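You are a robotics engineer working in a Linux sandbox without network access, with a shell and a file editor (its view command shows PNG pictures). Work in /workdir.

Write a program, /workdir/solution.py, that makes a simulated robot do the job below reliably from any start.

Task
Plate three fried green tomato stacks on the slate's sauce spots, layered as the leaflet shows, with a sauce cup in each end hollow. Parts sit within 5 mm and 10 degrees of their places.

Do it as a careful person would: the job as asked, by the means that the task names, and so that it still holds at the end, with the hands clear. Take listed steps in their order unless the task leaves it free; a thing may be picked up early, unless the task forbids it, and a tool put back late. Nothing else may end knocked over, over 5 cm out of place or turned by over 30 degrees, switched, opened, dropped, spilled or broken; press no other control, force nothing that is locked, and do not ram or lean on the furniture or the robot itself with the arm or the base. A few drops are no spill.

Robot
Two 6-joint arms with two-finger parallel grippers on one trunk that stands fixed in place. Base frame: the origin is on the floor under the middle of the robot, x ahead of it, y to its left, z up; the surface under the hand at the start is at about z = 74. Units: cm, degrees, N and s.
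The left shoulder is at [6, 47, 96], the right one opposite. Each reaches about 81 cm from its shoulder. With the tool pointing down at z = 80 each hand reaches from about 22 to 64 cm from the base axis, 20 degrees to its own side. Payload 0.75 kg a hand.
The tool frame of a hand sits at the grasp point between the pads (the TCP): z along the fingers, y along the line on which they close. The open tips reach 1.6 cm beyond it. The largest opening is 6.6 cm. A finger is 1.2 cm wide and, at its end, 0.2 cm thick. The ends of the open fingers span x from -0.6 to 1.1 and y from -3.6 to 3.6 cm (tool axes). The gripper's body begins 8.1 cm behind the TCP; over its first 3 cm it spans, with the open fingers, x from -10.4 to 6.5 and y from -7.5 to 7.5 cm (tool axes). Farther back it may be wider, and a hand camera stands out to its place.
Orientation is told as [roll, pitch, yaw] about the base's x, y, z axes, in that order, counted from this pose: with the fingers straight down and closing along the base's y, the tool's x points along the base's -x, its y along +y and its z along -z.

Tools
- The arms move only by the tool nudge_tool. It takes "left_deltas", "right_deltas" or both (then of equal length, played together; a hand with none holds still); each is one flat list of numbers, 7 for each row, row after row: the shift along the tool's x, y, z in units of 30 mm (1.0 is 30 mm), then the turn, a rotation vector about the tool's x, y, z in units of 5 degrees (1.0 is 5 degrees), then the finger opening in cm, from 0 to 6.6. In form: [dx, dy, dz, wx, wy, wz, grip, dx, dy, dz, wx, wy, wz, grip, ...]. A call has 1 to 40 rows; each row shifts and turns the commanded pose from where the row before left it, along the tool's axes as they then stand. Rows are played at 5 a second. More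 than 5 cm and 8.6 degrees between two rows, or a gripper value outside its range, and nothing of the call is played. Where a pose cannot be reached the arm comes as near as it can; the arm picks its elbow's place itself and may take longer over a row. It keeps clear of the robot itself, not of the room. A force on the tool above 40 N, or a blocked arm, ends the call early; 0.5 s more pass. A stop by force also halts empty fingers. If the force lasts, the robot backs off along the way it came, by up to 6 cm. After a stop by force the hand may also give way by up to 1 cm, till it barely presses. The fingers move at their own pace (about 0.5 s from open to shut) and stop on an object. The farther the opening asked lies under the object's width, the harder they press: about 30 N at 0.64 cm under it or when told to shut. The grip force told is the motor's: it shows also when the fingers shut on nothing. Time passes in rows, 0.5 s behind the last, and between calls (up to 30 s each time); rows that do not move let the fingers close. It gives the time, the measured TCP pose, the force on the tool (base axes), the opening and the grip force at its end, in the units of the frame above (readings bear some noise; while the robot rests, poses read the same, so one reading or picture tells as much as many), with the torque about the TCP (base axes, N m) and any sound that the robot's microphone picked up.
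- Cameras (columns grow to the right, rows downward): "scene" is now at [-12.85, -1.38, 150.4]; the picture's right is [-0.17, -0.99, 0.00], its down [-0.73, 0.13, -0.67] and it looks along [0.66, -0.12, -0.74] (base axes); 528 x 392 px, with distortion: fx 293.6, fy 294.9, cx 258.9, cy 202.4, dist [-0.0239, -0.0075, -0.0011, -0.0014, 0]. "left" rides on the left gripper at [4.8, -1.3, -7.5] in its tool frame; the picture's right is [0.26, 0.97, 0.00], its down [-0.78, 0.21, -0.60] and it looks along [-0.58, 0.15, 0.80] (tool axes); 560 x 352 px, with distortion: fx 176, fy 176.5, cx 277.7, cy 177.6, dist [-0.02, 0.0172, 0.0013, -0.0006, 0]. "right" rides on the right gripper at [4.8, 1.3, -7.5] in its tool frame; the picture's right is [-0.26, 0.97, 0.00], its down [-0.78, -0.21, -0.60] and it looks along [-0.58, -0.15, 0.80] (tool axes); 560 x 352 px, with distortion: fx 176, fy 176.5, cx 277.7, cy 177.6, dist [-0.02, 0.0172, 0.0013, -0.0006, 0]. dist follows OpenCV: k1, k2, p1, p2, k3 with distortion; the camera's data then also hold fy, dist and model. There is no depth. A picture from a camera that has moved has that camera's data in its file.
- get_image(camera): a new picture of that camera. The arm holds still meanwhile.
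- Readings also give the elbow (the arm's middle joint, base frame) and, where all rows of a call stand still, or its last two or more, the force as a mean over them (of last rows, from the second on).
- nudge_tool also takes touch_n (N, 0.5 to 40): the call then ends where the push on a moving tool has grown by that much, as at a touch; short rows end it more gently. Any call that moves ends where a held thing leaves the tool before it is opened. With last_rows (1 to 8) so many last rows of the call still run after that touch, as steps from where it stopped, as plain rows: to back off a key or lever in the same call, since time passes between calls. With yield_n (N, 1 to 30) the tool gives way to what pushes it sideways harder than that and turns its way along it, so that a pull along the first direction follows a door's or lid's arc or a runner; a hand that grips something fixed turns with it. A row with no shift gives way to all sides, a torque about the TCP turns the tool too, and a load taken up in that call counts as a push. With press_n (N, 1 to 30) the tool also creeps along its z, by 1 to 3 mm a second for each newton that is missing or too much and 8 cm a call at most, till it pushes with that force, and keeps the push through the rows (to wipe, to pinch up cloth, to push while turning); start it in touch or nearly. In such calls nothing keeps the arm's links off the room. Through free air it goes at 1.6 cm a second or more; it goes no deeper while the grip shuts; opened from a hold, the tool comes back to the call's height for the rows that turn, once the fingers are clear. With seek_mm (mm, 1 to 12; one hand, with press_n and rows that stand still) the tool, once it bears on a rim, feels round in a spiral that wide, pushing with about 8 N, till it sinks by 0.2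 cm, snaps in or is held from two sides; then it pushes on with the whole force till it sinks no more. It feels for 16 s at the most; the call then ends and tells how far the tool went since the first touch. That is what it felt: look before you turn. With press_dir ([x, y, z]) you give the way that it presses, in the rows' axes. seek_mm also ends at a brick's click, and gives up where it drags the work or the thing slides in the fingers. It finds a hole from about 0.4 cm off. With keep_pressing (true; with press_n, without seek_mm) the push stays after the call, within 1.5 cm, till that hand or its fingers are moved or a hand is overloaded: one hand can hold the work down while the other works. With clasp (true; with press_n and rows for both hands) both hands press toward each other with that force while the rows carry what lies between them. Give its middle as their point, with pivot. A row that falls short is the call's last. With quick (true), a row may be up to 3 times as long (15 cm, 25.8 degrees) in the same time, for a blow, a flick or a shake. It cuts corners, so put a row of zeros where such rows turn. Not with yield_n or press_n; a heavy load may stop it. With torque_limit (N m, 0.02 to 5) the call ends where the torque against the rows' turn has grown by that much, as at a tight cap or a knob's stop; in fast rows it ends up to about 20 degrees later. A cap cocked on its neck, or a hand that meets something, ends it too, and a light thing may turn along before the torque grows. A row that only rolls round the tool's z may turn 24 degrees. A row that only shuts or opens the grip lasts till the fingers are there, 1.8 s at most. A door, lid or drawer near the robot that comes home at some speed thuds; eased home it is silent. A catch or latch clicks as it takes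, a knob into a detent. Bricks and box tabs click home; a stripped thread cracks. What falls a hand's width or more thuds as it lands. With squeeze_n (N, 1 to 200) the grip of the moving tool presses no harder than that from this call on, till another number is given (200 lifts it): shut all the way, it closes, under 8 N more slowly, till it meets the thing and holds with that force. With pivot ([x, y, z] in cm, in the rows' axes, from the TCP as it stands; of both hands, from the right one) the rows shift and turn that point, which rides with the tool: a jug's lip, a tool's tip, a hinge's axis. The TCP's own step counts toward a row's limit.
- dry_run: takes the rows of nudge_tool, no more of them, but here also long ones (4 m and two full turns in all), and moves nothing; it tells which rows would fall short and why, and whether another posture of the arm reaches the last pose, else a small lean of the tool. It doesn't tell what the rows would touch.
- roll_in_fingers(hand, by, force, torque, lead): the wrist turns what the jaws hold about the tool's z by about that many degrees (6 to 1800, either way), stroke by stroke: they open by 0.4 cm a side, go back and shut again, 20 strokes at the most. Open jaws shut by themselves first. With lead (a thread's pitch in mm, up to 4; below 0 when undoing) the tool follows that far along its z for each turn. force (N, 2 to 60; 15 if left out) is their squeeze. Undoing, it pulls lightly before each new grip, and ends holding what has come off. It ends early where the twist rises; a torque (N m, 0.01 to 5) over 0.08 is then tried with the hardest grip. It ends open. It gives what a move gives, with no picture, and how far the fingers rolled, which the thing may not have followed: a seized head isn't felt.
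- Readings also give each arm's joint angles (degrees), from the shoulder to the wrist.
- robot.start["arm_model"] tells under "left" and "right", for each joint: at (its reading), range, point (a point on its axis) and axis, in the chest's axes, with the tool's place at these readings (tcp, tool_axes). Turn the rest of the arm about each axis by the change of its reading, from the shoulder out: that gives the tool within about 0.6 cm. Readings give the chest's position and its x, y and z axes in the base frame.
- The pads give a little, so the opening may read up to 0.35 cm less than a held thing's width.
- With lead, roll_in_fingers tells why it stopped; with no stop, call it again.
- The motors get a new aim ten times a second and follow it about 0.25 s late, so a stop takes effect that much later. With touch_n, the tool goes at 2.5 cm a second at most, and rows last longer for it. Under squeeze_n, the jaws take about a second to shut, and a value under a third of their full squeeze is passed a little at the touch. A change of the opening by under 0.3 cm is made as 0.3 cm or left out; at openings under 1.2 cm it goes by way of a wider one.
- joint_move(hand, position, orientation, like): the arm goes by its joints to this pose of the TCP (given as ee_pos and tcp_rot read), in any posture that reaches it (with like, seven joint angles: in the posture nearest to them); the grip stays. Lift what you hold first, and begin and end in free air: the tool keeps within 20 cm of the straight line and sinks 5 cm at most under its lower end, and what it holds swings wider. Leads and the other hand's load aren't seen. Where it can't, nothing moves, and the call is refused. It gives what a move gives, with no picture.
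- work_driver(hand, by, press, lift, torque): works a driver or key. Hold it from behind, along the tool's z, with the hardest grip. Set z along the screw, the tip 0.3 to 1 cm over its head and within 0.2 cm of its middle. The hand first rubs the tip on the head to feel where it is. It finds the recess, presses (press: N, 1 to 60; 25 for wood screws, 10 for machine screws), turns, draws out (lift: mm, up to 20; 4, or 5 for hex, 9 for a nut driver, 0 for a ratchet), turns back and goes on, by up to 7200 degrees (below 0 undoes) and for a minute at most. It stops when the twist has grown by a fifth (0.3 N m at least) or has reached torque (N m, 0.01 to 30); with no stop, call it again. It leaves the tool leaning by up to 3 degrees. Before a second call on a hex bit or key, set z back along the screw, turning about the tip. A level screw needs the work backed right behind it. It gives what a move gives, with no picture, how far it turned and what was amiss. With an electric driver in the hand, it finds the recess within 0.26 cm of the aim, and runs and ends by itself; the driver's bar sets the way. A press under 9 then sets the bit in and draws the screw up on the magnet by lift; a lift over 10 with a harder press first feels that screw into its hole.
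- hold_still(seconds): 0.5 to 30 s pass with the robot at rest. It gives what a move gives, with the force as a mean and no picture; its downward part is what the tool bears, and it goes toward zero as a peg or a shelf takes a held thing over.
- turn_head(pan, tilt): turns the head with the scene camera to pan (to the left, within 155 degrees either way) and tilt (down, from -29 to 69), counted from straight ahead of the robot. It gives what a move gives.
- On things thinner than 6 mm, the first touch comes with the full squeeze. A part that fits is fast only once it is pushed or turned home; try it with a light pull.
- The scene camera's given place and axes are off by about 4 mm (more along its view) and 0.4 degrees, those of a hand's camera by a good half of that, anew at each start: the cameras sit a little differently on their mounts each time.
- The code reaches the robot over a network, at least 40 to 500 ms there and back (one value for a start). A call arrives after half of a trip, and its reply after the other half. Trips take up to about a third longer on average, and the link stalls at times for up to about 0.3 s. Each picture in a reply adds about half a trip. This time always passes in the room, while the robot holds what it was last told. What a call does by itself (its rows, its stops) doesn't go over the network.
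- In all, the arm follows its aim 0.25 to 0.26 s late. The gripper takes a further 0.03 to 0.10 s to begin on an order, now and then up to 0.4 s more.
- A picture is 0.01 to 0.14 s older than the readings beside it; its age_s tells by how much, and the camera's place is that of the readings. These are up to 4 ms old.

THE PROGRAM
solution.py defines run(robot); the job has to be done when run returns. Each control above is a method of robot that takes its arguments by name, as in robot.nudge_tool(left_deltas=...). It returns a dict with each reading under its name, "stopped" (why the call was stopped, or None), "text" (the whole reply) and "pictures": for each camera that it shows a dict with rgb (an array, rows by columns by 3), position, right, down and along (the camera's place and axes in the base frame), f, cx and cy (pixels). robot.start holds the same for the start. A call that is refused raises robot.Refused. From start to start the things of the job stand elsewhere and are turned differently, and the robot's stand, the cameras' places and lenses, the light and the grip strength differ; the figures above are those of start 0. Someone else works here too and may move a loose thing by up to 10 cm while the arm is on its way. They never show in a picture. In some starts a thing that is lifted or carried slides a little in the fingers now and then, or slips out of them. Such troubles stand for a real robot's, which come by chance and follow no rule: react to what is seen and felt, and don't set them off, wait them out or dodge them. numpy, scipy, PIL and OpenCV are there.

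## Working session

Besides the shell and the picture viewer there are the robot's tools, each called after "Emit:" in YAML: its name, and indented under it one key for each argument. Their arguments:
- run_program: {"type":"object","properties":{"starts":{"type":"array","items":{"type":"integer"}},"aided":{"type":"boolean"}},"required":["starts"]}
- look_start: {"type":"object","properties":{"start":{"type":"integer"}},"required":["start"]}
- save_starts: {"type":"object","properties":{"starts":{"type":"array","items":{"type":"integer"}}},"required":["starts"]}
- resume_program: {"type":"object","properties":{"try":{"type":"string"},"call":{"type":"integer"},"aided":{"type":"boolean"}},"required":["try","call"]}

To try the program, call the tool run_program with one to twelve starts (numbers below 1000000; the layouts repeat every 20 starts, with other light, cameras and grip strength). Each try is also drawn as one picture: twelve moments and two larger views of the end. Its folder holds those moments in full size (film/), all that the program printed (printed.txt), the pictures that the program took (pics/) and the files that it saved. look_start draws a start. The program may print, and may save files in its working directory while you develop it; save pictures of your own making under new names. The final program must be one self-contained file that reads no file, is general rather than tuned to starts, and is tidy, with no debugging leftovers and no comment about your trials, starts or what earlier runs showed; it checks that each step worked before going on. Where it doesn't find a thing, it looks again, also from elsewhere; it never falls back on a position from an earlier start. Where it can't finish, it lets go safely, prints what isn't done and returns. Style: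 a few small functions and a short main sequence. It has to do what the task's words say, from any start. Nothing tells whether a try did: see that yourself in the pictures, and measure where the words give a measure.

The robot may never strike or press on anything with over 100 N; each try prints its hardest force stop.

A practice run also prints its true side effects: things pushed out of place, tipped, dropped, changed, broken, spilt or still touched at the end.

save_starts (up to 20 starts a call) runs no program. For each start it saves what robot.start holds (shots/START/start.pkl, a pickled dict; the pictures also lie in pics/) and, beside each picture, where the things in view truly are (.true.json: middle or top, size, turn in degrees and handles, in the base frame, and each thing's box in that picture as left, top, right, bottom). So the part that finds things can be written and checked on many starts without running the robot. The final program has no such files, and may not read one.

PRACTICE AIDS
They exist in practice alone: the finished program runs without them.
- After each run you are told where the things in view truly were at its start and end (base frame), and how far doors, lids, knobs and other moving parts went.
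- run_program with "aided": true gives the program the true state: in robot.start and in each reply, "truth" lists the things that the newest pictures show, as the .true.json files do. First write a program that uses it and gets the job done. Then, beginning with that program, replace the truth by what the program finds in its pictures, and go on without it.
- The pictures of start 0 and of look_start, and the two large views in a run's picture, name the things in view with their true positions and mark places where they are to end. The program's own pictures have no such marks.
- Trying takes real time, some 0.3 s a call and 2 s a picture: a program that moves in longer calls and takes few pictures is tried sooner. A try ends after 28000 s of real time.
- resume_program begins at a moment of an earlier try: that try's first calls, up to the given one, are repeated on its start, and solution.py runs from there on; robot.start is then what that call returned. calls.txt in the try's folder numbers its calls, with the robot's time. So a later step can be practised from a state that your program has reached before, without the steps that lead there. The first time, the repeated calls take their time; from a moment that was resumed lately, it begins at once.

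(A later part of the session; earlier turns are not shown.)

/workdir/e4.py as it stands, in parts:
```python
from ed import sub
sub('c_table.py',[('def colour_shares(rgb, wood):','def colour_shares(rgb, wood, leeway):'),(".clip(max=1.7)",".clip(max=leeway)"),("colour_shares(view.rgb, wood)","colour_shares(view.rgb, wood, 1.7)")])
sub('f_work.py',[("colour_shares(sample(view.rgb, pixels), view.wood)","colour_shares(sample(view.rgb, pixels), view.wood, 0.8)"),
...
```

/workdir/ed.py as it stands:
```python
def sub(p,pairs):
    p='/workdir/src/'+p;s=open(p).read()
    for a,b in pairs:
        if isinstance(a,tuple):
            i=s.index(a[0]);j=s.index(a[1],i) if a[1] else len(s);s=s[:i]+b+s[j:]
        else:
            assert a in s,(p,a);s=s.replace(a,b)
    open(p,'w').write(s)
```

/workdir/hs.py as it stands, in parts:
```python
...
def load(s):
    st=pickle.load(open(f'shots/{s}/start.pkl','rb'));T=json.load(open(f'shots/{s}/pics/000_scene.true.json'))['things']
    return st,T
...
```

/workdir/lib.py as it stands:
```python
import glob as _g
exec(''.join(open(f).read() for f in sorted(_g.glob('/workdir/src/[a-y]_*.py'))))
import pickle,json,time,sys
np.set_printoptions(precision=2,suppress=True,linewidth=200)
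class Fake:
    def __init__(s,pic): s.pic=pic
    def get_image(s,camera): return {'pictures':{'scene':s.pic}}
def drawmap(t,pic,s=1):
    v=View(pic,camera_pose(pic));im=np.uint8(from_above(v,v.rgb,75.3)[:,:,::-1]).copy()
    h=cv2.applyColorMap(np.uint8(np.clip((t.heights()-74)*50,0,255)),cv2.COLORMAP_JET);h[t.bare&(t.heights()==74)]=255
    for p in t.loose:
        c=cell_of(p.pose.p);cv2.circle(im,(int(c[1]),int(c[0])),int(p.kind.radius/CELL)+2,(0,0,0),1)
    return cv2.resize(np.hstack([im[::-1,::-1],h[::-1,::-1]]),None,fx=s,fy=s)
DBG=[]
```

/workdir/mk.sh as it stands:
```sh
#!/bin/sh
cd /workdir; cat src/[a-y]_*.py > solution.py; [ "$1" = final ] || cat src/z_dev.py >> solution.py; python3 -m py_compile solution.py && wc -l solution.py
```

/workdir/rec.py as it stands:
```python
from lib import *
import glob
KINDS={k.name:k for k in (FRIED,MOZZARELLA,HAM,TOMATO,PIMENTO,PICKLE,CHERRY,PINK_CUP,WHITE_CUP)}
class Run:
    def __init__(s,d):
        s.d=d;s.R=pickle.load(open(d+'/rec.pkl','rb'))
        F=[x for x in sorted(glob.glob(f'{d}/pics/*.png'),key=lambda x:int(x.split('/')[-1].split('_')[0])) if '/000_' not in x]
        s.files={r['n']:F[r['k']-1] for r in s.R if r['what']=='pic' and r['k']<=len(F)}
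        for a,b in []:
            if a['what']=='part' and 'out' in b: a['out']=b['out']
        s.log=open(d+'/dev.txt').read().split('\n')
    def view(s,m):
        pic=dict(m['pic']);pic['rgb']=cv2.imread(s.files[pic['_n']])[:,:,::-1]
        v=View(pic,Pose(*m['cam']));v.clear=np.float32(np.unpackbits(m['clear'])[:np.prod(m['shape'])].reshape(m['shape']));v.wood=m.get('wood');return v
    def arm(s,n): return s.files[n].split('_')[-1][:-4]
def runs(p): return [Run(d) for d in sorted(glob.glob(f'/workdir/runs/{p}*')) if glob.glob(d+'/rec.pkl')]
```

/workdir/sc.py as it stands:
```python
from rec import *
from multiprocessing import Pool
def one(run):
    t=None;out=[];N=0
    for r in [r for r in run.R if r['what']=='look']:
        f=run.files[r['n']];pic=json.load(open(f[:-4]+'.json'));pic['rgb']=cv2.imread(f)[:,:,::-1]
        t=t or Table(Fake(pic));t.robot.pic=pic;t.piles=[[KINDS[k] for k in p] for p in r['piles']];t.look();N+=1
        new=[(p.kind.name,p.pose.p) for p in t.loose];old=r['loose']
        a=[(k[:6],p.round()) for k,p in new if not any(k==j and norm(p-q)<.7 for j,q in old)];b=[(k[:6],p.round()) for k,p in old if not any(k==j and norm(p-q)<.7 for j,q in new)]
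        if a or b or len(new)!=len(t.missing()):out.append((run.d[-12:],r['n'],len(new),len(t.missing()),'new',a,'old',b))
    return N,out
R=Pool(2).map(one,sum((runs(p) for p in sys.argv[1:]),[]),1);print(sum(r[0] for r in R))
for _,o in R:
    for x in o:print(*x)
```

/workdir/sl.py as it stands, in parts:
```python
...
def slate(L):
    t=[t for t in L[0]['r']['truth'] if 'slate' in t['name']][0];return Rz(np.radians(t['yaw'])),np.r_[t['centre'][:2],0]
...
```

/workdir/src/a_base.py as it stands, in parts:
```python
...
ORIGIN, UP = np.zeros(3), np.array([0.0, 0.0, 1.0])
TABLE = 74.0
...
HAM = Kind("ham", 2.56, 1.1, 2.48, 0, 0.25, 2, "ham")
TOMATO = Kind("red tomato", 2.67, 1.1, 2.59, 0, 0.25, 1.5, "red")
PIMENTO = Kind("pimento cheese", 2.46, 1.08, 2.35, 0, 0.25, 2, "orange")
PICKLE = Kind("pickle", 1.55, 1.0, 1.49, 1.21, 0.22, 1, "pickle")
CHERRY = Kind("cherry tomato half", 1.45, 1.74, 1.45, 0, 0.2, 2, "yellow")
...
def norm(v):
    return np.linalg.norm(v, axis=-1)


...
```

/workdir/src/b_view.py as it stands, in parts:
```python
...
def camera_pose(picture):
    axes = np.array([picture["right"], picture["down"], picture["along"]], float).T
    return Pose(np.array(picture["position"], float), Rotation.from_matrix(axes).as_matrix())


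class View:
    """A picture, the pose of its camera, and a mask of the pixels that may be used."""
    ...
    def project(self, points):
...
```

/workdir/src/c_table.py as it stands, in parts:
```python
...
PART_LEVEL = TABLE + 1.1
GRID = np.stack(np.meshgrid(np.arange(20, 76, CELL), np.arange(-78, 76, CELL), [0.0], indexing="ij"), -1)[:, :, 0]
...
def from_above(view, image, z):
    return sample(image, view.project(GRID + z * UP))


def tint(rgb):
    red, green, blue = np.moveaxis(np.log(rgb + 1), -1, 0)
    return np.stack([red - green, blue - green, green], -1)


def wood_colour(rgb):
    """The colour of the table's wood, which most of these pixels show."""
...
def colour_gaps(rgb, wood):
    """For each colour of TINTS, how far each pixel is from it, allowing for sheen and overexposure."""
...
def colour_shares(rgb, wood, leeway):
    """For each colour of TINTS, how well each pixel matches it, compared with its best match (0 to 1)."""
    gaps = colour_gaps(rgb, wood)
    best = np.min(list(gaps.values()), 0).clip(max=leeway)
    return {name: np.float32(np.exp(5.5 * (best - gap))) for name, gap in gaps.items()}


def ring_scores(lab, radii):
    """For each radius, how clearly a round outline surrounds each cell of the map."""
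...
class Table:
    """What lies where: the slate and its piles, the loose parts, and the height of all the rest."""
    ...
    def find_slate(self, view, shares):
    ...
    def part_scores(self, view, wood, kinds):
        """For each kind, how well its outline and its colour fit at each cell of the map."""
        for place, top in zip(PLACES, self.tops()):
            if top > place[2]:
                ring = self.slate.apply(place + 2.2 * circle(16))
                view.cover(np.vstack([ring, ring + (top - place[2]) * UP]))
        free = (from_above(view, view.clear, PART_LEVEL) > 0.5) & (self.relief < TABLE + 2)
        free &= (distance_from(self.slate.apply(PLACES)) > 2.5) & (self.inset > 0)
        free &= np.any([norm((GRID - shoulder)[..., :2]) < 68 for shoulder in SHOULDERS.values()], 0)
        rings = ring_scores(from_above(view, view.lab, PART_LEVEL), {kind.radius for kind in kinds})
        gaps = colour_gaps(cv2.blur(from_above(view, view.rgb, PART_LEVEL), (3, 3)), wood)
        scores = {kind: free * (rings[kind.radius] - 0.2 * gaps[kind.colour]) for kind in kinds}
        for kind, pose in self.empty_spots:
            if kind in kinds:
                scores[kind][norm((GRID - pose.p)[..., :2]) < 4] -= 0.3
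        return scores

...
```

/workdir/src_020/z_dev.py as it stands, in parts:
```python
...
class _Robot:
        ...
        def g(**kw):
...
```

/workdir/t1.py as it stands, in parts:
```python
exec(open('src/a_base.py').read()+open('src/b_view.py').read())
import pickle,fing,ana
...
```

```bash
cd /workdir && python3 - <<'E'
from ed import sub
sub('a_base.py',[('0, 0.25, 1.5, "red")','0, 0.25, 1, "red")')])
E
cat > pc.py <<'E'
from rec import *
import collections
# colours of pickles and cherries as the head camera sees them
out=[];ims=[]
for run in runs('037')+runs('038')+runs('020'):
    L=[r for r in run.R if r['what']=='look'];r=L[1];f=run.files[r['n']];pic=json.load(open(f[:-4]+'.json'));pic['rgb']=cv2.imread(f)[:,:,::-1]
    v=View(pic,camera_pose(pic));wood=wood_colour(from_above(v,v.rgb,TABLE)[15:100,50:-50]);row=[]
    top=cv2.blur(from_above(v,v.rgb,PART_LEVEL),(3,3));g=colour_gaps(top,wood);rings=ring_scores(from_above(v,v.lab,PART_LEVEL),{1.55,1.45})
    for k,p in r['loose']:
        if KINDS[k].radius>2: continue
        if '117' in run.d and p[1]<-45: k='pickle' if 'cherry' in k else CHERRY.name
        near=norm((GRID-p)[...,:2])<1.3;sp=(rings[1.55]-.2*g['pickle'])[near].max();sc=(rings[1.45]-.2*g['yellow'])[near].max()
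        c=np.unravel_index(np.argmax(np.where(near,rings[KINDS[k].radius],-9)),near.shape)
        out.append((k[:6],run.d[-3:],round(sp-sc,2),tint(top[c])-tint(wood),top[c].round(),wood.round()))
        u=np.int32(v.project(p+.7*UP));row.append(cv2.resize(pic['rgb'][u[1]-8:u[1]+8,u[0]-8:u[0]+8,::-1],None,fx=4,fy=4,interpolation=0))
    ims.append(np.vstack((row+[row[0]*0]*3)[:3]))
cv2.imwrite('v/z.png',np.vstack([np.hstack(ims[:16]),np.hstack(ims[16:32])]))
for k in ('pickle','cherry'):
    o=sorted([x for x in out if x[0]==k],key=lambda x:x[2]*(1 if k=='pickle' else -1))
    print(k,len(o),np.median([x[3] for x in o],0),np.std([x[3] for x in o],0),np.median([x[2] for x in o]))
    for x in o[:6]:print('  ',*x[1:])
E
python3 pc.py
```

```text
pickle 64 [-0.33 -0.19  0.35] [0.03 0.08 0.05] 0.09
   t59 -0.06 [-0.25 -0.03  0.25] [253. 255. 167.] [252. 197. 133.]
   t59 -0.06 [-0.24 -0.21  0.24] [253. 251. 137.] [252. 197. 133.]
   t89 -0.06 [-0.24 -0.24  0.22] [248. 251. 126.] [253. 202. 129.]
   117 -0.05 [-0.22 -0.03  0.23] [253. 255. 160.] [253. 203. 131.]
   117 -0.05 [-0.22 -0.17  0.23] [253. 255. 139.] [253. 203. 131.]
   t53 -0.04 [-0.3 -0.1  0.3] [253. 255. 157.] [252. 188. 128.]
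cherry 32 [-0.11 -0.44  0.27] [0.06 0.11 0.03] -0.2
   117 -0.03 [-0.22 -0.17  0.22] [255. 255. 139.] [253. 203. 131.]
   118 -0.04 [-0.22 -0.21  0.31] [255. 241. 120.] [234. 176. 109.]
   t53 -0.04 [-0.25 -0.4   0.26] [255. 244. 111.] [252. 188. 128.]
   t87 -0.06 [-0.24 -0.25  0.28] [255. 246. 117.] [244. 185. 113.]
   102 -0.07 [-0.23 -0.43  0.3 ] [255. 237.  92.] [236. 175. 105.]
   t59 -0.09 [-0.22 -0.36  0.24] [255. 250. 117.] [252. 197. 133.]
```

View /workdir/v/z.png

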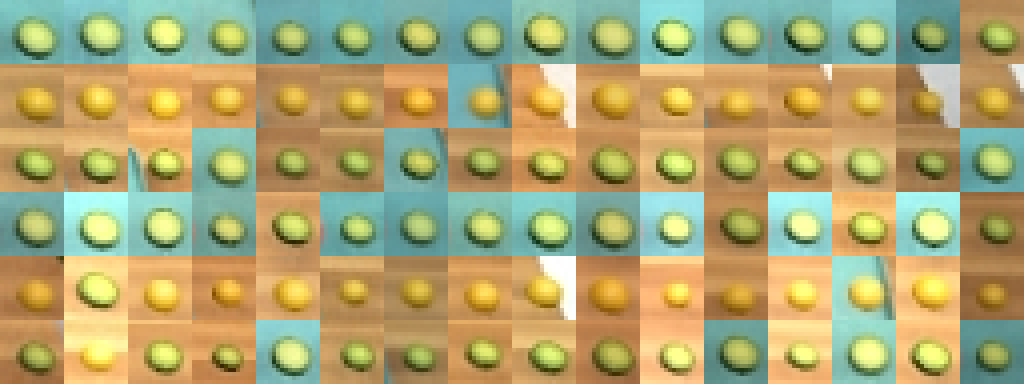

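```bash
cd /workdir && cat > pc2.py <<'E'
from rec import *
out=[]
for s in range(100):
    pic=pickle.load(open(f'shots/{s}/start.pkl','rb'))['pictures']['scene'];T=json.load(open(f'shots/{s}/pics/000_scene.true.json'))['things']
    v=View(pic,camera_pose(pic));wood=wood_colour(from_above(v,v.rgb,TABLE)[15:100,50:-50]);t=Table(Fake(pic))
    try:t.find_slate(v,colour_shares(v.rgb,wood,1.7))
    except Setback: continue
    off=t.slate.p[:2]-[x for x in T if 'slate' in x['name']][0]['centre'][:2]
    raw=from_above(v,v.rgb,PART_LEVEL);top=cv2.blur(raw,(3,3));g=colour_gaps(top,wood);rings=ring_scores(from_above(v,v.lab,PART_LEVEL),{1.55,1.45})
    for x in T:
        if not ('pickle' in x['name'] or 'cherry' in x['name']):continue
        k=PICKLE if 'pickle' in x['name'] else CHERRY;p=np.r_[x['centre'][:2]+off,74];near=norm((GRID-p)[...,:2])<1.5
        sp=(rings[1.55]-.2*g['pickle']);sc=(rings[1.45]-.2*g['yellow']);b=np.maximum(sp,sc);c=np.unravel_index(np.argmax(np.where(near,b,-9)),near.shape)
        if b[c]<.25:continue
        dark=ndimage.minimum_filter(np.log(raw[...,:2].sum(-1)/wood[:2].sum()),9)
        out.append((k.name[:6],s,sp[near].max()-sc[near].max(),dark[c],t.floor[c],wood[1]))
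pickle.dump(out,open('pc2.pkl','wb'))
for k in ('pickle','cherry'):
    a=np.array([x[1:] for x in out if x[0]==k]);print(k,len(a),'score',np.percentile(a[:,1],[0,2,10,50,90,98,100]),'dark',np.percentile(a[:,2],[0,2,10,50,90,98,100]))
    for w in (.1,.2,.3):print('  ',w,np.percentile(a[:,1]-w*np.clip(a[:,2]+.55,-.3,.3),[0,2,10,50,90,98,100]))
E
python3 pc2.py
```

```text
pickle 200 score [-0.06 -0.02  0.02  0.12  0.15  0.17  0.2 ] dark [-1.57 -1.46 -1.16 -0.88 -0.66 -0.56 -0.52]
   0.1 [-0.05 -0.    0.04  0.14  0.18  0.2   0.23]
   0.2 [-0.04  0.02  0.07  0.16  0.21  0.23  0.26]
   0.3 [-0.04  0.04  0.09  0.19  0.24  0.26  0.29]
cherry 100 score [-0.29 -0.28 -0.27 -0.22 -0.12 -0.08 -0.02] dark [-0.53 -0.5  -0.37 -0.26 -0.19 -0.14 -0.13]
   0.1 [-0.32 -0.3  -0.29 -0.24 -0.14 -0.1  -0.05]
   0.2 [-0.35 -0.33 -0.32 -0.27 -0.17 -0.11 -0.08]
   0.3 [-0.38 -0.36 -0.35 -0.3  -0.19 -0.13 -0.11]
```

```bash
cd /workdir && python3 - <<'E'
from ed import sub
sub('c_table.py',[('''        gaps = colour_gaps(cv2.blur(from_above(view, view.rgb, PART_LEVEL), (3, 3)), wood)
        scores = {kind: free * (rings[kind.radius] - 0.2 * gaps[kind.colour]) for kind in kinds}
''','''        top = from_above(view, view.rgb, PART_LEVEL)
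        gaps = colour_gaps(cv2.blur(top, (3, 3)), wood)
        darkest = ndimage.minimum_filter(top[..., :2].sum(-1), 9) / wood[:2].sum()
        gaps["pickle"] += 3 * np.maximum(darkest - 0.6, 0)  # In bright light only its dark skin tells it from yellow.
        scores = {kind: free * (rings[kind.radius] - 0.2 * gaps[kind.colour]) for kind in kinds}
''')])
E
./mk.sh; python3 sc.py 038 | cut -c1-220 | head -24
```

```text
1326 solution.py
260
038_start117 4 17 17 new [('cherry', array([ 56., -50.,  74.])), ('pickle', array([ 42., -52.,  74.]))] old [('cherry', array([ 42., -52.,  74.])), ('pickle', array([ 56., -50.,  74.]))]
038_start117 34 16 16 new [('cherry', array([ 56., -50.,  74.])), ('pickle', array([ 42., -52.,  74.]))] old [('cherry', array([ 42., -52.,  74.])), ('pickle', array([ 56., -50.,  74.]))]
038_start117 60 15 15 new [('cherry', array([ 56., -50.,  74.])), ('pickle', array([ 42., -52.,  74.]))] old [('pickle', array([ 56., -50.,  74.])), ('cherry', array([ 42., -52.,  74.]))]
038_start117 87 14 14 new [('cherry', array([ 56., -50.,  74.])), ('pickle', array([ 42., -52.,  74.]))] old [('cherry', array([ 42., -52.,  74.])), ('pickle', array([ 56., -50.,  74.]))]
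038_start117 103 14 14 new [('cherry', array([ 56., -50.,  74.])), ('pickle', array([ 42., -52.,  74.]))] old [('cherry', array([ 42., -52.,  74.])), ('pickle', array([ 56., -50.,  74.]))]
038_start117 125 13 13 new [('cherry', array([ 56., -50.,  74.])), ('pickle', array([ 42., -52.,  74.]))] old [('cherry', array([ 42., -52.,  74.])), ('pickle', array([ 56., -50.,  74.]))]
038_start117 148 12 12 new [('cherry', array([ 56., -50.,  74.])), ('pickle', array([ 42., -52.,  74.]))] old [('cherry', array([ 42., -52.,  74.])), ('pickle', array([ 56., -50.,  74.]))]
038_start117 171 11 11 new [('cherry', array([ 56., -50.,  74.])), ('pickle', array([ 42., -52.,  74.]))] old [('cherry', array([ 42., -52.,  74.])), ('pickle', array([ 56., -50.,  74.]))]
038_start117 197 10 10 new [('cherry', array([ 56., -50.,  74.])), ('pickle', array([ 42., -52.,  74.]))] old [('pickle', array([ 56., -50.,  74.])), ('cherry', array([ 42., -52.,  74.]))]
038_start117 219 9 9 new [('cherry', array([ 56., -50.,  74.])), ('pickle', array([ 42., -52.,  74.]))] old [('cherry', array([ 42., -52.,  74.])), ('pickle', array([ 56., -50.,  74.]))]
038_start117 241 8 8 new [('cherry', array([ 56., -50.,  74.])), ('pickle', array([ 42., -52.,  74.]))] old [('cherry', array([ 42., -52.,  74.])), ('pickle', array([ 56., -50.,  74.]))]
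038_start117 265 7 7 new [('cherry', array([ 56., -50.,  74.])), ('pickle', array([ 42., -52.,  74.]))] old [('cherry', array([ 42., -52.,  74.])), ('pickle', array([ 56., -50.,  74.]))]
038_start117 287 6 6 new [('cherry', array([ 56., -50.,  74.])), ('pickle', array([ 42., -52.,  74.]))] old [('cherry', array([ 42., -52.,  74.])), ('pickle', array([ 56., -50.,  74.]))]
038_start117 308 5 5 new [('cherry', array([ 56., -50.,  74.])), ('pickle', array([ 42., -52.,  74.]))] old [('cherry', array([ 42., -52.,  74.])), ('pickle', array([ 56., -50.,  74.]))]
038_start117 317 5 5 new [('cherry', array([ 56., -50.,  74.])), ('pickle', array([ 42., -52.,  74.]))] old [('pickle', array([ 56., -50.,  74.])), ('cherry', array([ 42., -52.,  74.]))]
038_start117 336 5 5 new [('pickle', array([ 42., -52.,  74.])), ('cherry', array([ 56., -50.,  74.]))] old [('cherry', array([ 42., -52.,  74.])), ('pickle', array([ 56., -50.,  74.]))]
038_start117 362 4 4 new [('cherry', array([ 56., -50.,  74.])), ('pickle', array([ 42., -52.,  74.]))] old [('cherry', array([ 42., -52.,  74.])), ('pickle', array([ 56., -50.,  74.]))]
038_start117 368 4 4 new [('cherry', array([ 56., -50.,  74.])), ('pickle', array([ 42., -52.,  74.]))] old [('cherry', array([ 42., -52.,  74.])), ('pickle', array([ 56., -50.,  74.]))]
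```

Emit:
run_program:
  starts: [120,121,122,123,124,125,126,127,128,131,132,133]

```text
start 120: the program ran to its end; ended at 803 s after 456 calls; force stops 0; side effects: none; picture: runs/041_start120/film.png
truly, at the start (base frame, cm): slate platter middle [36.6, -5.2, 74.8], turned 81.0 degrees; fried green tomato middle [49.7, 34.0, 75.1], turned -92.0 degrees; mozzarella round middle [49.0, -33.3, 74.9], turned -43.0 degrees; red tomato slice middle [40.0, -39.5, 74.9], turned 4.0 degrees; fried green tomato middle [49.4, 25.0, 75.1], turned 49.0 degrees; pickle chip middle [49.1, -58.5, 74.5], turned 12.0 degrees; fried green tomato middle [43.1, 34.2, 75.1], turned 143.0 degrees; ham round middle [40.0, -33.3, 74.9], turned -168.0 degrees; pimento cheese round middle [49.0, -39.5, 74.9], turned -121.0 degrees; fried green tomato middle [42.8, 25.2, 75.1], turned -76.0 degrees; yellow cherry tomato half middle [39.7, -56.3, 74.9], turned -63.0 degrees; fried green tomato middle [36.5, 34.5, 75.1], turned 18.0 degrees; mozzarella round middle [31.0, -45.7, 74.9], turned 67.0 degrees; red tomato slice middle [31.0, -33.3, 74.9], turned 114.0 degrees; fried green tomato middle [36.2, 25.5, 75.1], turned 159.0 degrees; pickle chip middle [31.0, -39.5, 74.9], turned -152.0 degrees
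truly, at the end (base frame, cm): slate platter middle [36.6, -5.2, 74.8], turned 81.0 degrees; fried green tomato middle [35.0, -14.5, 76.3], turned 177.0 degrees; red tomato slice middle [38.2, 4.2, 78.6], turned 120.0 degrees; fried green tomato middle [35.1, -14.5, 79.9], turned -36.0 degrees; pickle chip middle [38.1, 4.1, 81.1], turned 127.0 degrees; fried green tomato middle [36.6, -5.2, 76.3], turned 47.0 degrees; ham round middle [36.7, -5.2, 77.5], turned 162.0 degrees; pimento cheese round middle [36.8, -5.2, 78.6], turned -51.0 degrees; fried green tomato middle [38.1, 4.2, 76.3], turned -95.0 degrees; yellow cherry tomato half middle [36.7, -5.1, 81.4], turned 9.0 degrees; fried green tomato middle [36.7, -5.0, 79.9], turned 133.0 degrees; mozzarella round middle [38.2, 4.3, 77.5], turned -69.0 degrees; red tomato slice middle [35.2, -14.6, 78.6], turned 93.0 degrees; fried green tomato middle [38.1, 4.3, 79.9], turned 135.0 degrees; pickle chip middle [35.2, -14.5, 81.1], turned -118.0 degrees; pink sauce cup middle [33.8, -22.8, 76.8], turned -40.0 degrees
Setback: the right arm was stopped: stopped in row 6 (right hand): the held thing left the tool; the commanded pose is now the measured one
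Done.

start 121: the program ran to its end; ended at 829 s after 487 calls; force stops 0; side effects: none; picture: runs/041_start121/film.png
truly, at the start (base frame, cm): slate platter middle [41.5, 4.5, 74.8], turned -91.0 degrees; fried green tomato middle [52.0, 43.1, 75.1], turned -90.0 degrees; mozzarella round middle [49.0, -23.3, 74.9], turned -43.0 degrees; red tomato slice middle [40.0, -29.5, 74.9], turned 4.0 degrees; fried green tomato middle [52.0, 34.1, 75.1], turned 51.0 degrees; pickle chip middle [50.2, -43.5, 74.5], turned 63.0 degrees; fried green tomato middle [45.4, 43.1, 75.1], turned 145.0 degrees; ham round middle [40.0, -23.3, 74.9], turned -168.0 degrees; pimento cheese round middle [49.0, -29.5, 74.9], turned -121.0 degrees; fried green tomato middle [45.4, 34.1, 75.1], turned -74.0 degrees; yellow cherry tomato half middle [40.9, -45.4, 74.9], turned -30.0 degrees; fried green tomato middle [38.8, 43.1, 75.1], turned 20.0 degrees; mozzarella round middle [31.0, -35.7, 74.9], turned 67.0 degrees; red tomato slice middle [31.0, -23.3, 74.9], turned 114.0 degrees; fried green tomato middle [38.8, 34.1, 75.1], turned 161.0 degrees; pickle chip middle [31.0, -29.5, 74.9], turned -152.0 degrees
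truly, at the end (base frame, cm): slate platter middle [41.5, 4.5, 74.8], turned -91.0 degrees; fried green tomato middle [41.6, 14.1, 79.9], turned -120.0 degrees; red tomato slice middle [41.7, 14.1, 78.6], turned -2.0 degrees; fried green tomato middle [41.5, 4.5, 79.9], turned -19.0 degrees; pickle chip middle [41.7, 14.1, 81.1], turned 124.0 degrees; fried green tomato middle [41.4, -5.0, 79.9], turned 46.0 degrees; ham round middle [41.5, 4.6, 77.5], turned 162.0 degrees; pimento cheese round middle [41.4, 4.5, 78.6], turned -46.0 degrees; fried green tomato middle [41.2, -4.8, 76.3], turned -169.0 degrees; yellow cherry tomato half middle [41.4, 4.3, 81.4], turned -46.0 degrees; fried green tomato middle [41.7, 14.0, 76.3], turned 4.0 degrees; mozzarella round middle [41.7, 14.1, 77.5], turned 14.0 degrees; fried green tomato middle [41.6, 4.5, 76.3], turned 152.0 degrees; pickle chip middle [41.3, -5.0, 81.1], turned -117.0 degrees; pink sauce cup middle [41.8, 22.3, 76.8], turned -130.0 degrees; white sauce cup middle [41.2, -13.3, 76.8], turned -120.0 degrees
Setback: the red tomato is not where it was expected
Done.

start 122: the program ran to its end; ended at 987 s after 494 calls; force stops 0; side effects: none; picture: runs/041_start122/film.png
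truly, at the start (base frame, cm): slate platter middle [37.8, 15.0, 74.8], turned 81.0 degrees; fried green tomato middle [50.0, 54.0, 75.1], turned -90.0 degrees; mozzarella round middle [49.0, -13.3, 74.9], turned -43.0 degrees; red tomato slice middle [40.0, -19.5, 74.9], turned 4.0 degrees; fried green tomato middle [50.0, 45.0, 75.1], turned 51.0 degrees; pickle chip middle [51.9, -32.2, 74.5], turned 129.0 degrees; fried green tomato middle [43.4, 54.0, 75.1], turned 145.0 degrees; ham round middle [40.0, -13.3, 74.9], turned -168.0 degrees; pimento cheese round middle [49.0, -19.5, 74.9], turned -121.0 degrees; fried green tomato middle [43.4, 45.0, 75.1], turned -74.0 degrees; yellow cherry tomato half middle [42.1, -34.4, 74.9], turned -153.0 degrees; fried green tomato middle [36.8, 54.0, 75.1], turned 20.0 degrees; mozzarella round middle [31.0, -25.7, 74.9], turned 67.0 degrees; red tomato slice middle [31.0, -13.3, 74.9], turned 114.0 degrees; fried green tomato middle [36.8, 45.0, 75.1], turned 161.0 degrees; pickle chip middle [31.0, -19.5, 74.9], turned -152.0 degrees
truly, at the end (base frame, cm): slate platter middle [37.8, 15.0, 74.8], turned 81.0 degrees; fried green tomato middle [37.7, 14.9, 79.9], turned -130.0 degrees; red tomato slice middle [36.1, 5.6, 78.6], turned -21.0 degrees; fried green tomato middle [39.4, 24.3, 79.9], turned -24.0 degrees; pickle chip middle [39.3, 24.5, 81.1], turned 49.0 degrees; fried green tomato middle [39.5, 24.3, 76.3], turned 51.0 degrees; ham round middle [37.8, 15.0, 77.5], turned -163.0 degrees; fried green tomato middle [36.3, 5.6, 76.3], turned -168.0 degrees; yellow cherry tomato half middle [37.3, 14.7, 81.4], turned -139.0 degrees; fried green tomato middle [36.3, 5.5, 79.9], turned 5.0 degrees;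 red tomato slice middle [39.4, 24.4, 78.6], turned 93.0 degrees; fried green tomato middle [37.7, 15.1, 76.3], turned 61.0 degrees; pickle chip middle [36.1, 5.7, 81.1], turned -77.0 degrees; pink sauce cup middle [35.0, -2.6, 76.8], turned -9.0 degrees; white sauce cup middle [40.6, 32.5, 76.8], turned -71.0 degrees; blue enamel tray middle [40.0, 49.5, 74.6], turned -90.0 degrees
Done.

start 123: the program ran to its end; ended at 189 s after 79 calls; force stops 0; side effects: none; picture: runs/041_start123/film.png
truly, at the start (base frame, cm): slate platter middle [42.1, 10.2, 74.8], turned -79.0 degrees; fried green tomato middle [55.0, 49.0, 75.1], turned -90.0 degrees; mozzarella round middle [54.0, -18.3, 74.9], turned -43.0 degrees; red tomato slice middle [45.0, -24.5, 74.9], turned 4.0 degrees; fried green tomato middle [55.0, 40.0, 75.1], turned 51.0 degrees; pickle chip middle [44.1, -31.0, 74.9], turned -115.0 degrees; fried green tomato middle [48.4, 49.0, 75.1], turned 145.0 degrees; ham round middle [45.0, -18.3, 74.9], turned -168.0 degrees; pimento cheese round middle [54.0, -24.5, 74.9], turned -121.0 degrees; fried green tomato middle [48.4, 40.0, 75.1], turned -74.0 degrees; yellow cherry tomato half middle [54.0, -41.8, 74.9], turned -25.0 degrees; fried green tomato middle [41.8, 49.0, 75.1], turned 20.0 degrees; mozzarella round middle [36.0, -30.7, 74.9], turned 67.0 degrees; red tomato slice middle [36.0, -18.3, 74.9], turned 114.0 degrees; fried green tomato middle [41.8, 40.0, 75.1], turned 161.0 degrees; pickle chip middle [36.0, -24.5, 74.9], turned -152.0 degrees
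truly, at the end (base frame, cm): slate platter middle [42.1, 10.2, 74.8], turned -79.0 degrees; fried green tomato middle [55.0, 49.0, 75.1], turned -90.0 degrees; mozzarella round middle [54.0, -18.3, 74.9], turned -43.0 degrees; red tomato slice middle [45.0, -24.5, 74.9], turned 4.0 degrees; fried green tomato middle [55.0, 40.0, 75.1], turned 51.0 degrees; pickle chip middle [44.1, -31.0, 74.9], turned -115.0 degrees; fried green tomato middle [48.4, 49.0, 75.1], turned 145.0 degrees; ham round middle [45.0, -18.3, 74.9], turned -168.0 degrees; pimento cheese round middle [54.0, -24.5, 74.9], turned -121.0 degrees; fried green tomato middle [48.4, 40.0, 75.1], turned -74.0 degrees; yellow cherry tomato half middle [54.0, -41.8, 74.9], turned -25.0 degrees; fried green tomato middle [41.8, 49.0, 75.1], turned 20.0 degrees; mozzarella round middle [36.0, -30.7, 74.9], turned 67.0 degrees; red tomato slice middle [36.0, -18.3, 74.9], turned 114.0 degrees; fried green tomato middle [41.8, 40.0, 75.1], turned 161.0 degrees; pickle chip middle [36.0, -24.5, 74.9], turned -152.0 degrees
Setback: the slate is not where it was
Setback: the slate is not where it was
Setback: the slate is not where it was
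Setback: the slate is not where it was
Setback: the slate is not where it was
Setback: the slate is not where it was
Setback: the slate is not where it was
Setback: the slate is not where it was
Setback: the slate is not where it was
Setback: the slate is not where it was
Setback: the slate is not where it was
Setback: the slate is not where it was
Not done: fried tomato at place 1, fried tomato at place 2, fried tomato at place 3, mozzarella at place 1, ham at place 2, mozzarella at place 3, red tomato at place 1, pimento cheese at place 2, red tomato at place 3, fried tomato at place 1, fried tomato at place 2, fried tomato at place 3, pickle at place 1, cherry tomato half at place 2, pickle at place 3, pink sauce cup at place 0, white sauce cup at place 4

start 124: the program ran to its end; ended at 969 s after 556 calls; force stops 0; side effects: none; picture: runs/041_start124/film.png
truly, at the start (base frame, cm): slate platter middle [46.6, 10.8, 74.8], turned -91.0 degrees; fried green tomato middle [54.2, 49.7, 75.1], turned -91.0 degrees; mozzarella round middle [53.9, -17.1, 74.9], turned -44.0 degrees; red tomato slice middle [44.8, -23.2, 74.9], turned 3.0 degrees; fried green tomato middle [54.1, 40.7, 75.1], turned 50.0 degrees; pickle chip middle [50.7, -38.1, 74.5], turned -127.0 degrees; fried green tomato middle [47.6, 49.8, 75.1], turned 144.0 degrees; ham round middle [44.9, -17.0, 74.9], turned -169.0 degrees; pimento cheese round middle [53.8, -23.3, 74.9], turned -122.0 degrees; fried green tomato middle [47.5, 40.8, 75.1], turned -75.0 degrees; yellow cherry tomato half middle [40.1, -36.9, 74.9], turned 104.0 degrees; fried green tomato middle [41.0, 49.8, 75.1], turned 19.0 degrees; mozzarella round middle [35.7, -29.3, 74.9], turned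 66.0 degrees; red tomato slice middle [35.9, -16.9, 74.9], turned 113.0 degrees; fried green tomato middle [40.9, 40.8, 75.1], turned 160.0 degrees; pickle chip middle [35.8, -23.1, 74.9], turned -153.0 degrees
truly, at the end (base frame, cm): slate platter middle [46.6, 10.8, 74.8], turned -91.0 degrees; fried green tomato middle [46.3, 1.2, 79.9], turned -178.0 degrees; mozzarella round middle [46.3, 1.3, 77.5], turned -44.0 degrees; red tomato slice middle [47.0, 20.3, 78.6], turned 27.0 degrees; fried green tomato middle [46.8, 20.3, 79.9], turned -26.0 degrees; pickle chip middle [46.2, 1.3, 81.1], turned -136.0 degrees; fried green tomato middle [46.8, 20.4, 76.3], turned 140.0 degrees; ham round middle [46.5, 10.9, 77.5], turned 137.0 degrees; pimento cheese round middle [46.7, 10.7, 78.6], turned -103.0 degrees; fried green tomato middle [46.5, 1.3, 76.3], turned -162.0 degrees; yellow cherry tomato half middle [46.6, 10.9, 81.4], turned 110.0 degrees; fried green tomato middle [46.6, 10.7, 79.9], turned 3.0 degrees; mozzarella round middle [46.8, 20.3, 77.5], turned 56.0 degrees; red tomato slice middle [46.4, 1.3, 78.6], turned 79.0 degrees; fried green tomato middle [46.6, 10.9, 76.3], turned 150.0 degrees; pickle chip middle [46.8, 20.3, 81.1], turned -86.0 degrees
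Setback: the left arm was stopped: stopped in row 23 (left hand): the held thing left the tool; the commanded pose is now the measured one
Done.

start 125: the program ran to its end; ended at 959 s after 518 calls; force stops 0; side effects: none; picture: runs/041_start125/film.png
truly, at the start (base frame, cm): slate platter middle [50.2, -0.2, 74.8], turned -93.0 degrees; fried green tomato middle [55.0, 39.0, 75.1], turned -90.0 degrees; mozzarella round middle [54.0, -28.3, 74.9], turned -43.0 degrees; red tomato slice middle [45.0, -34.5, 74.9], turned 4.0 degrees; fried green tomato middle [55.0, 30.0, 75.1], turned 51.0 degrees; pickle chip middle [52.3, -53.3, 74.5], turned -94.0 degrees; fried green tomato middle [48.4, 39.0, 75.1], turned 145.0 degrees; ham round middle [45.0, -28.3, 74.9], turned -168.0 degrees; pimento cheese round middle [54.0, -34.5, 74.9], turned -121.0 degrees; fried green tomato middle [48.4, 30.0, 75.1], turned -74.0 degrees; yellow cherry tomato half middle [44.8, -49.9, 74.9], turned 115.0 degrees; fried green tomato middle [41.8, 39.0, 75.1], turned 20.0 degrees; mozzarella round middle [36.0, -40.7, 74.9], turned 67.0 degrees; red tomato slice middle [36.0, -28.3, 74.9], turned 114.0 degrees; fried green tomato middle [41.8, 30.0, 75.1], turned 161.0 degrees; pickle chip middle [36.0, -34.5, 74.9], turned -152.0 degrees
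truly, at the end (base frame, cm): slate platter middle [50.2, -0.2, 74.8], turned -93.0 degrees; fried green tomato middle [50.2, -0.2, 76.3], turned -160.0 degrees; mozzarella round middle [49.6, -9.8, 77.5], turned -57.0 degrees; red tomato slice middle [50.9, 9.2, 78.6], turned 62.0 degrees; fried green tomato middle [50.2, -0.3, 79.9], turned -24.0 degrees; pickle chip middle [50.7, 9.2, 81.1], turned -13.0 degrees; fried green tomato middle [49.8, -9.7, 76.3], turned 104.0 degrees; ham round middle [50.3, -0.2, 77.5], turned 151.0 degrees; pimento cheese round middle [50.2, -0.1, 78.6], turned -52.0 degrees; fried green tomato middle [50.7, 9.2, 76.3], turned -79.0 degrees; yellow cherry tomato half middle [50.0, -0.2, 81.4], turned 102.0 degrees; fried green tomato middle [49.7, -9.8, 79.9], turned -22.0 degrees; mozzarella round middle [50.7, 9.3, 77.5], turned 83.0 degrees; fried green tomato middle [50.7, 9.2, 79.9], turned 156.0 degrees; pickle chip middle [49.8, -9.7, 81.1], turned 127.0 degrees; pink sauce cup middle [51.0, 17.5, 76.8], turned -125.0 degrees
Done.

start 126: the program ran to its end; ended at 1045 s after 529 calls; force stops 0; side effects: none; picture: runs/041_start126/film.png
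truly, at the start (base frame, cm): slate platter middle [50.5, 0.0, 74.8], turned -90.0 degrees; fried green tomato middle [56.1, 39.1, 75.1], turned -95.0 degrees; mozzarella round middle [54.0, -28.3, 74.9], turned -43.0 degrees; red tomato slice middle [45.0, -34.5, 74.9], turned 4.0 degrees; fried green tomato middle [55.3, 30.1, 75.1], turned 46.0 degrees; pickle chip middle [51.6, -41.3, 74.9], turned 14.0 degrees; fried green tomato middle [49.5, 39.7, 75.1], turned 140.0 degrees; ham round middle [45.0, -28.3, 74.9], turned -168.0 degrees; pimento cheese round middle [54.0, -34.5, 74.9], turned -121.0 degrees; fried green tomato middle [48.7, 30.8, 75.1], turned -79.0 degrees; yellow cherry tomato half middle [54.6, -49.7, 74.9], turned -74.0 degrees; fried green tomato middle [43.0, 40.3, 75.1], turned 15.0 degrees; mozzarella round middle [36.0, -40.7, 74.9], turned 67.0 degrees; red tomato slice middle [36.0, -28.3, 74.9], turned 114.0 degrees; fried green tomato middle [42.1, 31.4, 75.1], turned 156.0 degrees; pickle chip middle [36.0, -34.5, 74.9], turned -152.0 degrees
truly, at the end (base frame, cm): slate platter middle [50.5, 0.0, 74.8], turned -90.0 degrees; fried green tomato middle [50.5, 9.5, 79.9], turned -111.0 degrees; red tomato slice middle [50.7, 9.5, 78.6], turned 77.0 degrees; fried green tomato middle [50.6, -0.1, 79.9], turned 30.0 degrees; pickle chip middle [50.4, -9.4, 81.1], turned -31.0 degrees; fried green tomato middle [50.5, 0.2, 76.3], turned 59.0 degrees; ham round middle [50.5, 0.1, 77.5], turned 152.0 degrees; pimento cheese round middle [50.5, 0.0, 78.6], turned -52.0 degrees; fried green tomato middle [50.6, 9.5, 76.3], turned -105.0 degrees; yellow cherry tomato half middle [50.6, 0.1, 81.4], turned -74.0 degrees; fried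 green tomato middle [50.4, -9.5, 76.3], turned 4.0 degrees; mozzarella round middle [50.8, 9.5, 77.5], turned 56.0 degrees; red tomato slice middle [50.5, -9.4, 78.6], turned 97.0 degrees; fried green tomato middle [50.4, -9.4, 79.9], turned 132.0 degrees; pickle chip middle [50.5, 9.5, 81.1], turned -77.0 degrees; pink sauce cup middle [50.7, 17.9, 76.8], turned -145.0 degrees
Done.

start 127: the program ran to its end; ended at 835 s after 482 calls; force stops 0; side effects: none; picture: runs/041_start127/film.png
truly, at the start (base frame, cm): slate platter middle [42.5, 15.2, 74.8], turned -94.0 degrees; fried green tomato middle [51.6, 53.9, 75.1], turned -92.0 degrees; mozzarella round middle [49.2, -13.1, 74.9], turned -44.0 degrees; red tomato slice middle [40.0, -19.1, 74.9], turned 3.0 degrees; fried green tomato middle [51.2, 44.9, 75.1], turned 49.0 degrees; pickle chip middle [50.6, -38.3, 74.5], turned 149.0 degrees; fried green tomato middle [45.0, 54.1, 75.1], turned 143.0 degrees; ham round middle [40.2, -12.9, 74.9], turned -169.0 degrees; pimento cheese round middle [49.0, -19.3, 74.9], turned -122.0 degrees; fried green tomato middle [44.6, 45.2, 75.1], turned -76.0 degrees; yellow cherry tomato half middle [41.3, -27.2, 75.2], turned -120.0 degrees; fried green tomato middle [38.4, 54.4, 75.1], turned 18.0 degrees; mozzarella round middle [30.9, -25.1, 74.9], turned 66.0 degrees; red tomato slice middle [31.2, -12.7, 74.9], turned 113.0 degrees; fried green tomato middle [38.1, 45.4, 75.1], turned 159.0 degrees; pickle chip middle [31.0, -18.9, 74.9], turned -153.0 degrees
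truly, at the end (base frame, cm): slate platter middle [42.5, 15.2, 74.8], turned -94.0 degrees; fried green tomato middle [43.2, 24.7, 79.9], turned -158.0 degrees; mozzarella round middle [41.8, 5.7, 77.5], turned -44.0 degrees; red tomato slice middle [41.9, 5.8, 78.6], turned 73.0 degrees; fried green tomato middle [42.5, 15.2, 79.9], turned -2.0 degrees; pickle chip middle [43.2, 24.6, 81.1], turned -100.0 degrees; fried green tomato middle [43.2, 24.7, 76.3], turned 143.0 degrees; ham round middle [42.6, 15.2, 77.5], turned 117.0 degrees; pimento cheese round middle [42.6, 15.2, 78.6], turned -117.0 degrees; fried green tomato middle [41.9, 5.7, 76.3], turned -84.0 degrees; yellow cherry tomato half middle [42.4, 15.2, 81.4], turned -121.0 degrees; fried green tomato middle [41.9, 5.7, 79.9], turned 12.0 degrees; mozzarella round middle [43.2, 24.7, 77.5], turned 40.0 degrees; red tomato slice middle [43.1, 24.7, 78.6], turned 97.0 degrees; fried green tomato middle [42.5, 15.3, 76.3], turned 149.0 degrees; pickle chip middle [41.7, 5.7, 81.1], turned -82.0 degrees
Setback: the mozzarella is not where it was expected
Done.

start 128: the program ran to its end; ended at 860 s after 481 calls; force stops 0; side effects: none; picture: runs/041_start128/film.png
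truly, at the start (base frame, cm): slate platter middle [47.6, 4.7, 74.8], turned -93.0 degrees; fried green tomato middle [53.5, 44.3, 75.1], turned -97.0 degrees; mozzarella round middle [54.2, -23.5, 74.9], turned -42.0 degrees; red tomato slice middle [45.3, -29.8, 74.9], turned 5.0 degrees; fried green tomato middle [52.4, 35.4, 75.1], turned 44.0 degrees; pickle chip middle [55.5, -47.8, 74.5], turned 79.0 degrees; fried green tomato middle [46.9, 45.1, 75.1], turned 138.0 degrees; ham round middle [45.2, -23.6, 74.9], turned -167.0 degrees; pimento cheese round middle [54.3, -29.7, 74.9], turned -120.0 degrees; fried green tomato middle [45.8, 36.2, 75.1], turned -81.0 degrees; yellow cherry tomato half middle [49.2, -54.0, 74.9], turned -15.0 degrees; fried green tomato middle [40.4, 45.9, 75.1], turned 13.0 degrees; mozzarella round middle [36.3, -36.2, 74.9], turned 68.0 degrees; red tomato slice middle [36.2, -23.8, 74.9], turned 115.0 degrees; fried green tomato middle [39.3, 37.0, 75.1], turned 154.0 degrees; pickle chip middle [36.3, -30.0, 74.9], turned -151.0 degrees
truly, at the end (base frame, cm): slate platter middle [47.6, 4.7, 74.8], turned -93.0 degrees; fried green tomato middle [47.1, -4.7, 79.9], turned -112.0 degrees; mozzarella round middle [46.9, -4.7, 77.5], turned -52.0 degrees; red tomato slice middle [48.2, 14.3, 78.6], turned 45.0 degrees; fried green tomato middle [47.5, 4.7, 79.9], turned 18.0 degrees; pickle chip middle [48.1, 14.2, 81.1], turned -177.0 degrees; fried green tomato middle [46.9, -4.7, 76.3], turned 138.0 degrees; ham round middle [47.5, 4.7, 77.5], turned 158.0 degrees; pimento cheese round middle [47.7, 4.8, 78.6], turned -45.0 degrees; fried green tomato middle [47.6, 4.7, 76.3], turned -87.0 degrees; yellow cherry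 tomato half middle [47.5, 4.7, 81.4], turned 120.0 degrees; fried green tomato middle [48.0, 14.2, 76.3], turned 7.0 degrees; mozzarella round middle [48.0, 14.3, 77.5], turned 9.0 degrees; red tomato slice middle [47.0, -4.9, 78.6], turned 93.0 degrees; fried green tomato middle [48.0, 14.1, 79.9], turned 143.0 degrees; pickle chip middle [46.9, -4.8, 81.1], turned -71.0 degrees
Done.

start 131: the program ran to its end; ended at 911 s after 424 calls; force stops 0; side effects: none; picture: runs/041_start131/film.png
truly, at the start (base frame, cm): slate platter middle [42.0, 0.3, 74.8], turned -93.0 degrees; fried green tomato middle [50.4, 39.7, 75.1], turned -91.0 degrees; mozzarella round middle [49.0, -28.3, 74.9], turned -43.0 degrees; red tomato slice middle [40.0, -34.5, 74.9], turned 4.0 degrees; fried green tomato middle [50.2, 30.7, 75.1], turned 50.0 degrees; pickle chip middle [40.0, -49.4, 74.5], turned -80.0 degrees; fried green tomato middle [43.8, 39.8, 75.1], turned 144.0 degrees; ham round middle [40.0, -28.3, 74.9], turned -168.0 degrees; pimento cheese round middle [49.0, -34.5, 74.9], turned -121.0 degrees; fried green tomato middle [43.6, 30.8, 75.1], turned -75.0 degrees; yellow cherry tomato half middle [51.7, -48.5, 74.9], turned 171.0 degrees; fried green tomato middle [37.2, 39.9, 75.1], turned 19.0 degrees; mozzarella round middle [31.0, -40.7, 74.9], turned 67.0 degrees; red tomato slice middle [31.0, -28.3, 74.9], turned 114.0 degrees; fried green tomato middle [37.0, 30.9, 75.1], turned 160.0 degrees; pickle chip middle [31.0, -34.5, 74.9], turned -152.0 degrees
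truly, at the end (base frame, cm): slate platter middle [42.0, 0.3, 74.8], turned -93.0 degrees; fried green tomato middle [41.9, 0.3, 79.9], turned -161.0 degrees; red tomato slice middle [42.5, 9.8, 78.6], turned 124.0 degrees; fried green tomato middle [42.1, 0.2, 76.3], turned 17.0 degrees; pickle chip middle [42.4, 9.7, 81.1], turned 61.0 degrees; fried green tomato middle [41.4, -9.3, 79.9], turned 43.0 degrees; ham round middle [42.0, 0.4, 77.5], turned 162.0 degrees; pimento cheese round middle [42.1, 0.4, 78.6], turned -70.0 degrees; fried green tomato middle [41.3, -9.1, 76.3], turned -176.0 degrees; yellow cherry tomato half middle [42.0, 0.3, 81.4], turned -179.0 degrees; fried green tomato middle [42.6, 9.7, 79.9], turned 9.0 degrees; mozzarella round middle [42.4, 9.7, 77.5], turned -178.0 degrees; red tomato slice middle [41.5, -9.2, 78.6], turned -137.0 degrees; fried green tomato middle [42.4, 9.7, 76.3], turned 144.0 degrees; pickle chip middle [41.5, -9.2, 81.1], turned -123.0 degrees; pink sauce cup middle [42.9, 18.1, 76.8], turned -128.0 degrees
Done.

start 132: the program ran to its end; ended at 1011 s after 489 calls; force stops 0; side effects: none; picture: runs/041_start132/film.png
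truly, at the start (base frame, cm): slate platter middle [44.0, -4.7, 74.8], turned -91.0 degrees; fried green tomato middle [54.7, 33.7, 75.1], turned -93.0 degrees; mozzarella round middle [54.0, -33.3, 74.9], turned -43.0 degrees; red tomato slice middle [45.0, -39.5, 74.9], turned 4.0 degrees; fried green tomato middle [54.3, 24.7, 75.1], turned 48.0 degrees; pickle chip middle [56.1, -57.7, 74.5], turned 90.0 degrees; fried green tomato middle [48.1, 34.0, 75.1], turned 142.0 degrees; ham round middle [45.0, -33.3, 74.9], turned -168.0 degrees; pimento cheese round middle [54.0, -39.5, 74.9], turned -121.0 degrees; fried green tomato middle [47.7, 25.0, 75.1], turned -77.0 degrees; yellow cherry tomato half middle [44.8, -61.2, 74.9], turned -130.0 degrees; fried green tomato middle [41.5, 34.3, 75.1], turned 17.0 degrees; mozzarella round middle [36.0, -45.7, 74.9], turned 67.0 degrees; red tomato slice middle [36.0, -33.3, 74.9], turned 114.0 degrees; fried green tomato middle [41.1, 25.3, 75.1], turned 158.0 degrees; pickle chip middle [36.0, -39.5, 74.9], turned -152.0 degrees
truly, at the end (base frame, cm): slate platter middle [44.0, -4.7, 74.8], turned -91.0 degrees; fried green tomato middle [44.4, 4.7, 79.9], turned -172.0 degrees; mozzarella round middle [43.7, -14.1, 77.5], turned -49.0 degrees; red tomato slice middle [44.3, 4.9, 78.6], turned 111.0 degrees; fried green tomato middle [44.0, -4.7, 79.9], turned -12.0 degrees; pickle chip middle [44.2, 4.7, 81.1], turned 113.0 degrees; fried green tomato middle [43.9, -4.6, 76.3], turned 53.0 degrees; ham round middle [44.0, -4.7, 77.5], turned 156.0 degrees; pimento cheese round middle [44.0, -4.7, 78.6], turned -72.0 degrees; fried green tomato middle [43.9, -14.2, 76.3], turned -61.0 degrees; yellow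 cherry tomato half middle [44.0, -4.7, 81.4], turned -9.0 degrees; fried green tomato middle [43.7, -14.2, 79.9], turned 43.0 degrees; mozzarella round middle [44.2, 4.8, 77.5], turned -152.0 degrees; red tomato slice middle [43.8, -14.1, 78.6], turned -141.0 degrees; fried green tomato middle [44.3, 4.7, 76.3], turned 144.0 degrees; pickle chip middle [43.9, -14.1, 81.1], turned -118.0 degrees
Setback: the left arm was stopped: stopped in row 9 (left hand): the held thing left the tool; the commanded pose is now the measured one
Done.

start 133: the program ran to its end; ended at 1026 s after 545 calls; force stops 0; side effects: none; picture: runs/041_start133/film.png
truly, at the start (base frame, cm): slate platter middle [46.1, 9.5, 74.8], turned -90.0 degrees; fried green tomato middle [54.5, 47.8, 75.1], turned -93.0 degrees; mozzarella round middle [54.0, -18.3, 74.9], turned -43.0 degrees; red tomato slice middle [45.0, -24.5, 74.9], turned 4.0 degrees; fried green tomato middle [54.1, 38.8, 75.1], turned 48.0 degrees; pickle chip middle [38.2, -41.6, 74.5], turned -123.0 degrees; fried green tomato middle [47.9, 48.1, 75.1], turned 142.0 degrees; ham round middle [45.0, -18.3, 74.9], turned -168.0 degrees; pimento cheese round middle [54.0, -24.5, 74.9], turned -121.0 degrees; fried green tomato middle [47.5, 39.1, 75.1], turned -77.0 degrees; yellow cherry tomato half middle [52.1, -41.3, 74.9], turned 72.0 degrees; fried green tomato middle [41.3, 48.4, 75.1], turned 17.0 degrees; mozzarella round middle [36.0, -30.7, 74.9], turned 67.0 degrees; red tomato slice middle [36.0, -18.3, 74.9], turned 114.0 degrees; fried green tomato middle [40.9, 39.4, 75.1], turned 158.0 degrees; pickle chip middle [36.0, -24.5, 74.9], turned -152.0 degrees
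truly, at the end (base frame, cm): slate platter middle [46.1, 9.5, 74.8], turned -90.0 degrees; fried green tomato middle [46.1, 0.0, 79.9], turned -172.0 degrees; red tomato slice middle [46.3, 18.9, 78.6], turned 0.0 degrees; fried green tomato middle [46.1, 18.9, 79.9], turned 39.0 degrees; pickle chip middle [46.0, -0.1, 81.1], turned -7.0 degrees; fried green tomato middle [46.1, -0.1, 76.3], turned 132.0 degrees; ham round middle [46.2, 9.5, 77.5], turned 141.0 degrees; pimento cheese round middle [46.2, 9.5, 78.6], turned -90.0 degrees; fried green tomato middle [46.0, 18.9, 76.3], turned -87.0 degrees; yellow cherry tomato half middle [46.1, 9.5, 81.4], turned 138.0 degrees; fried green tomato middle [46.2, 9.5, 76.3], turned 2.0 degrees; mozzarella round middle [46.1, 19.0, 77.5], turned 2.0 degrees; red tomato slice middle [46.1, 0.0, 78.6], turned 88.0 degrees; fried green tomato middle [46.3, 9.5, 79.9], turned -171.0 degrees; pickle chip middle [46.1, 19.0, 81.1], turned -82.0 degrees; pink sauce cup middle [46.0, 27.3, 76.8], turned -142.0 degrees
Setback: the left arm was stopped: stopped in row 20 (left hand): the held thing left the tool; the commanded pose is now the measured one
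Done.
```

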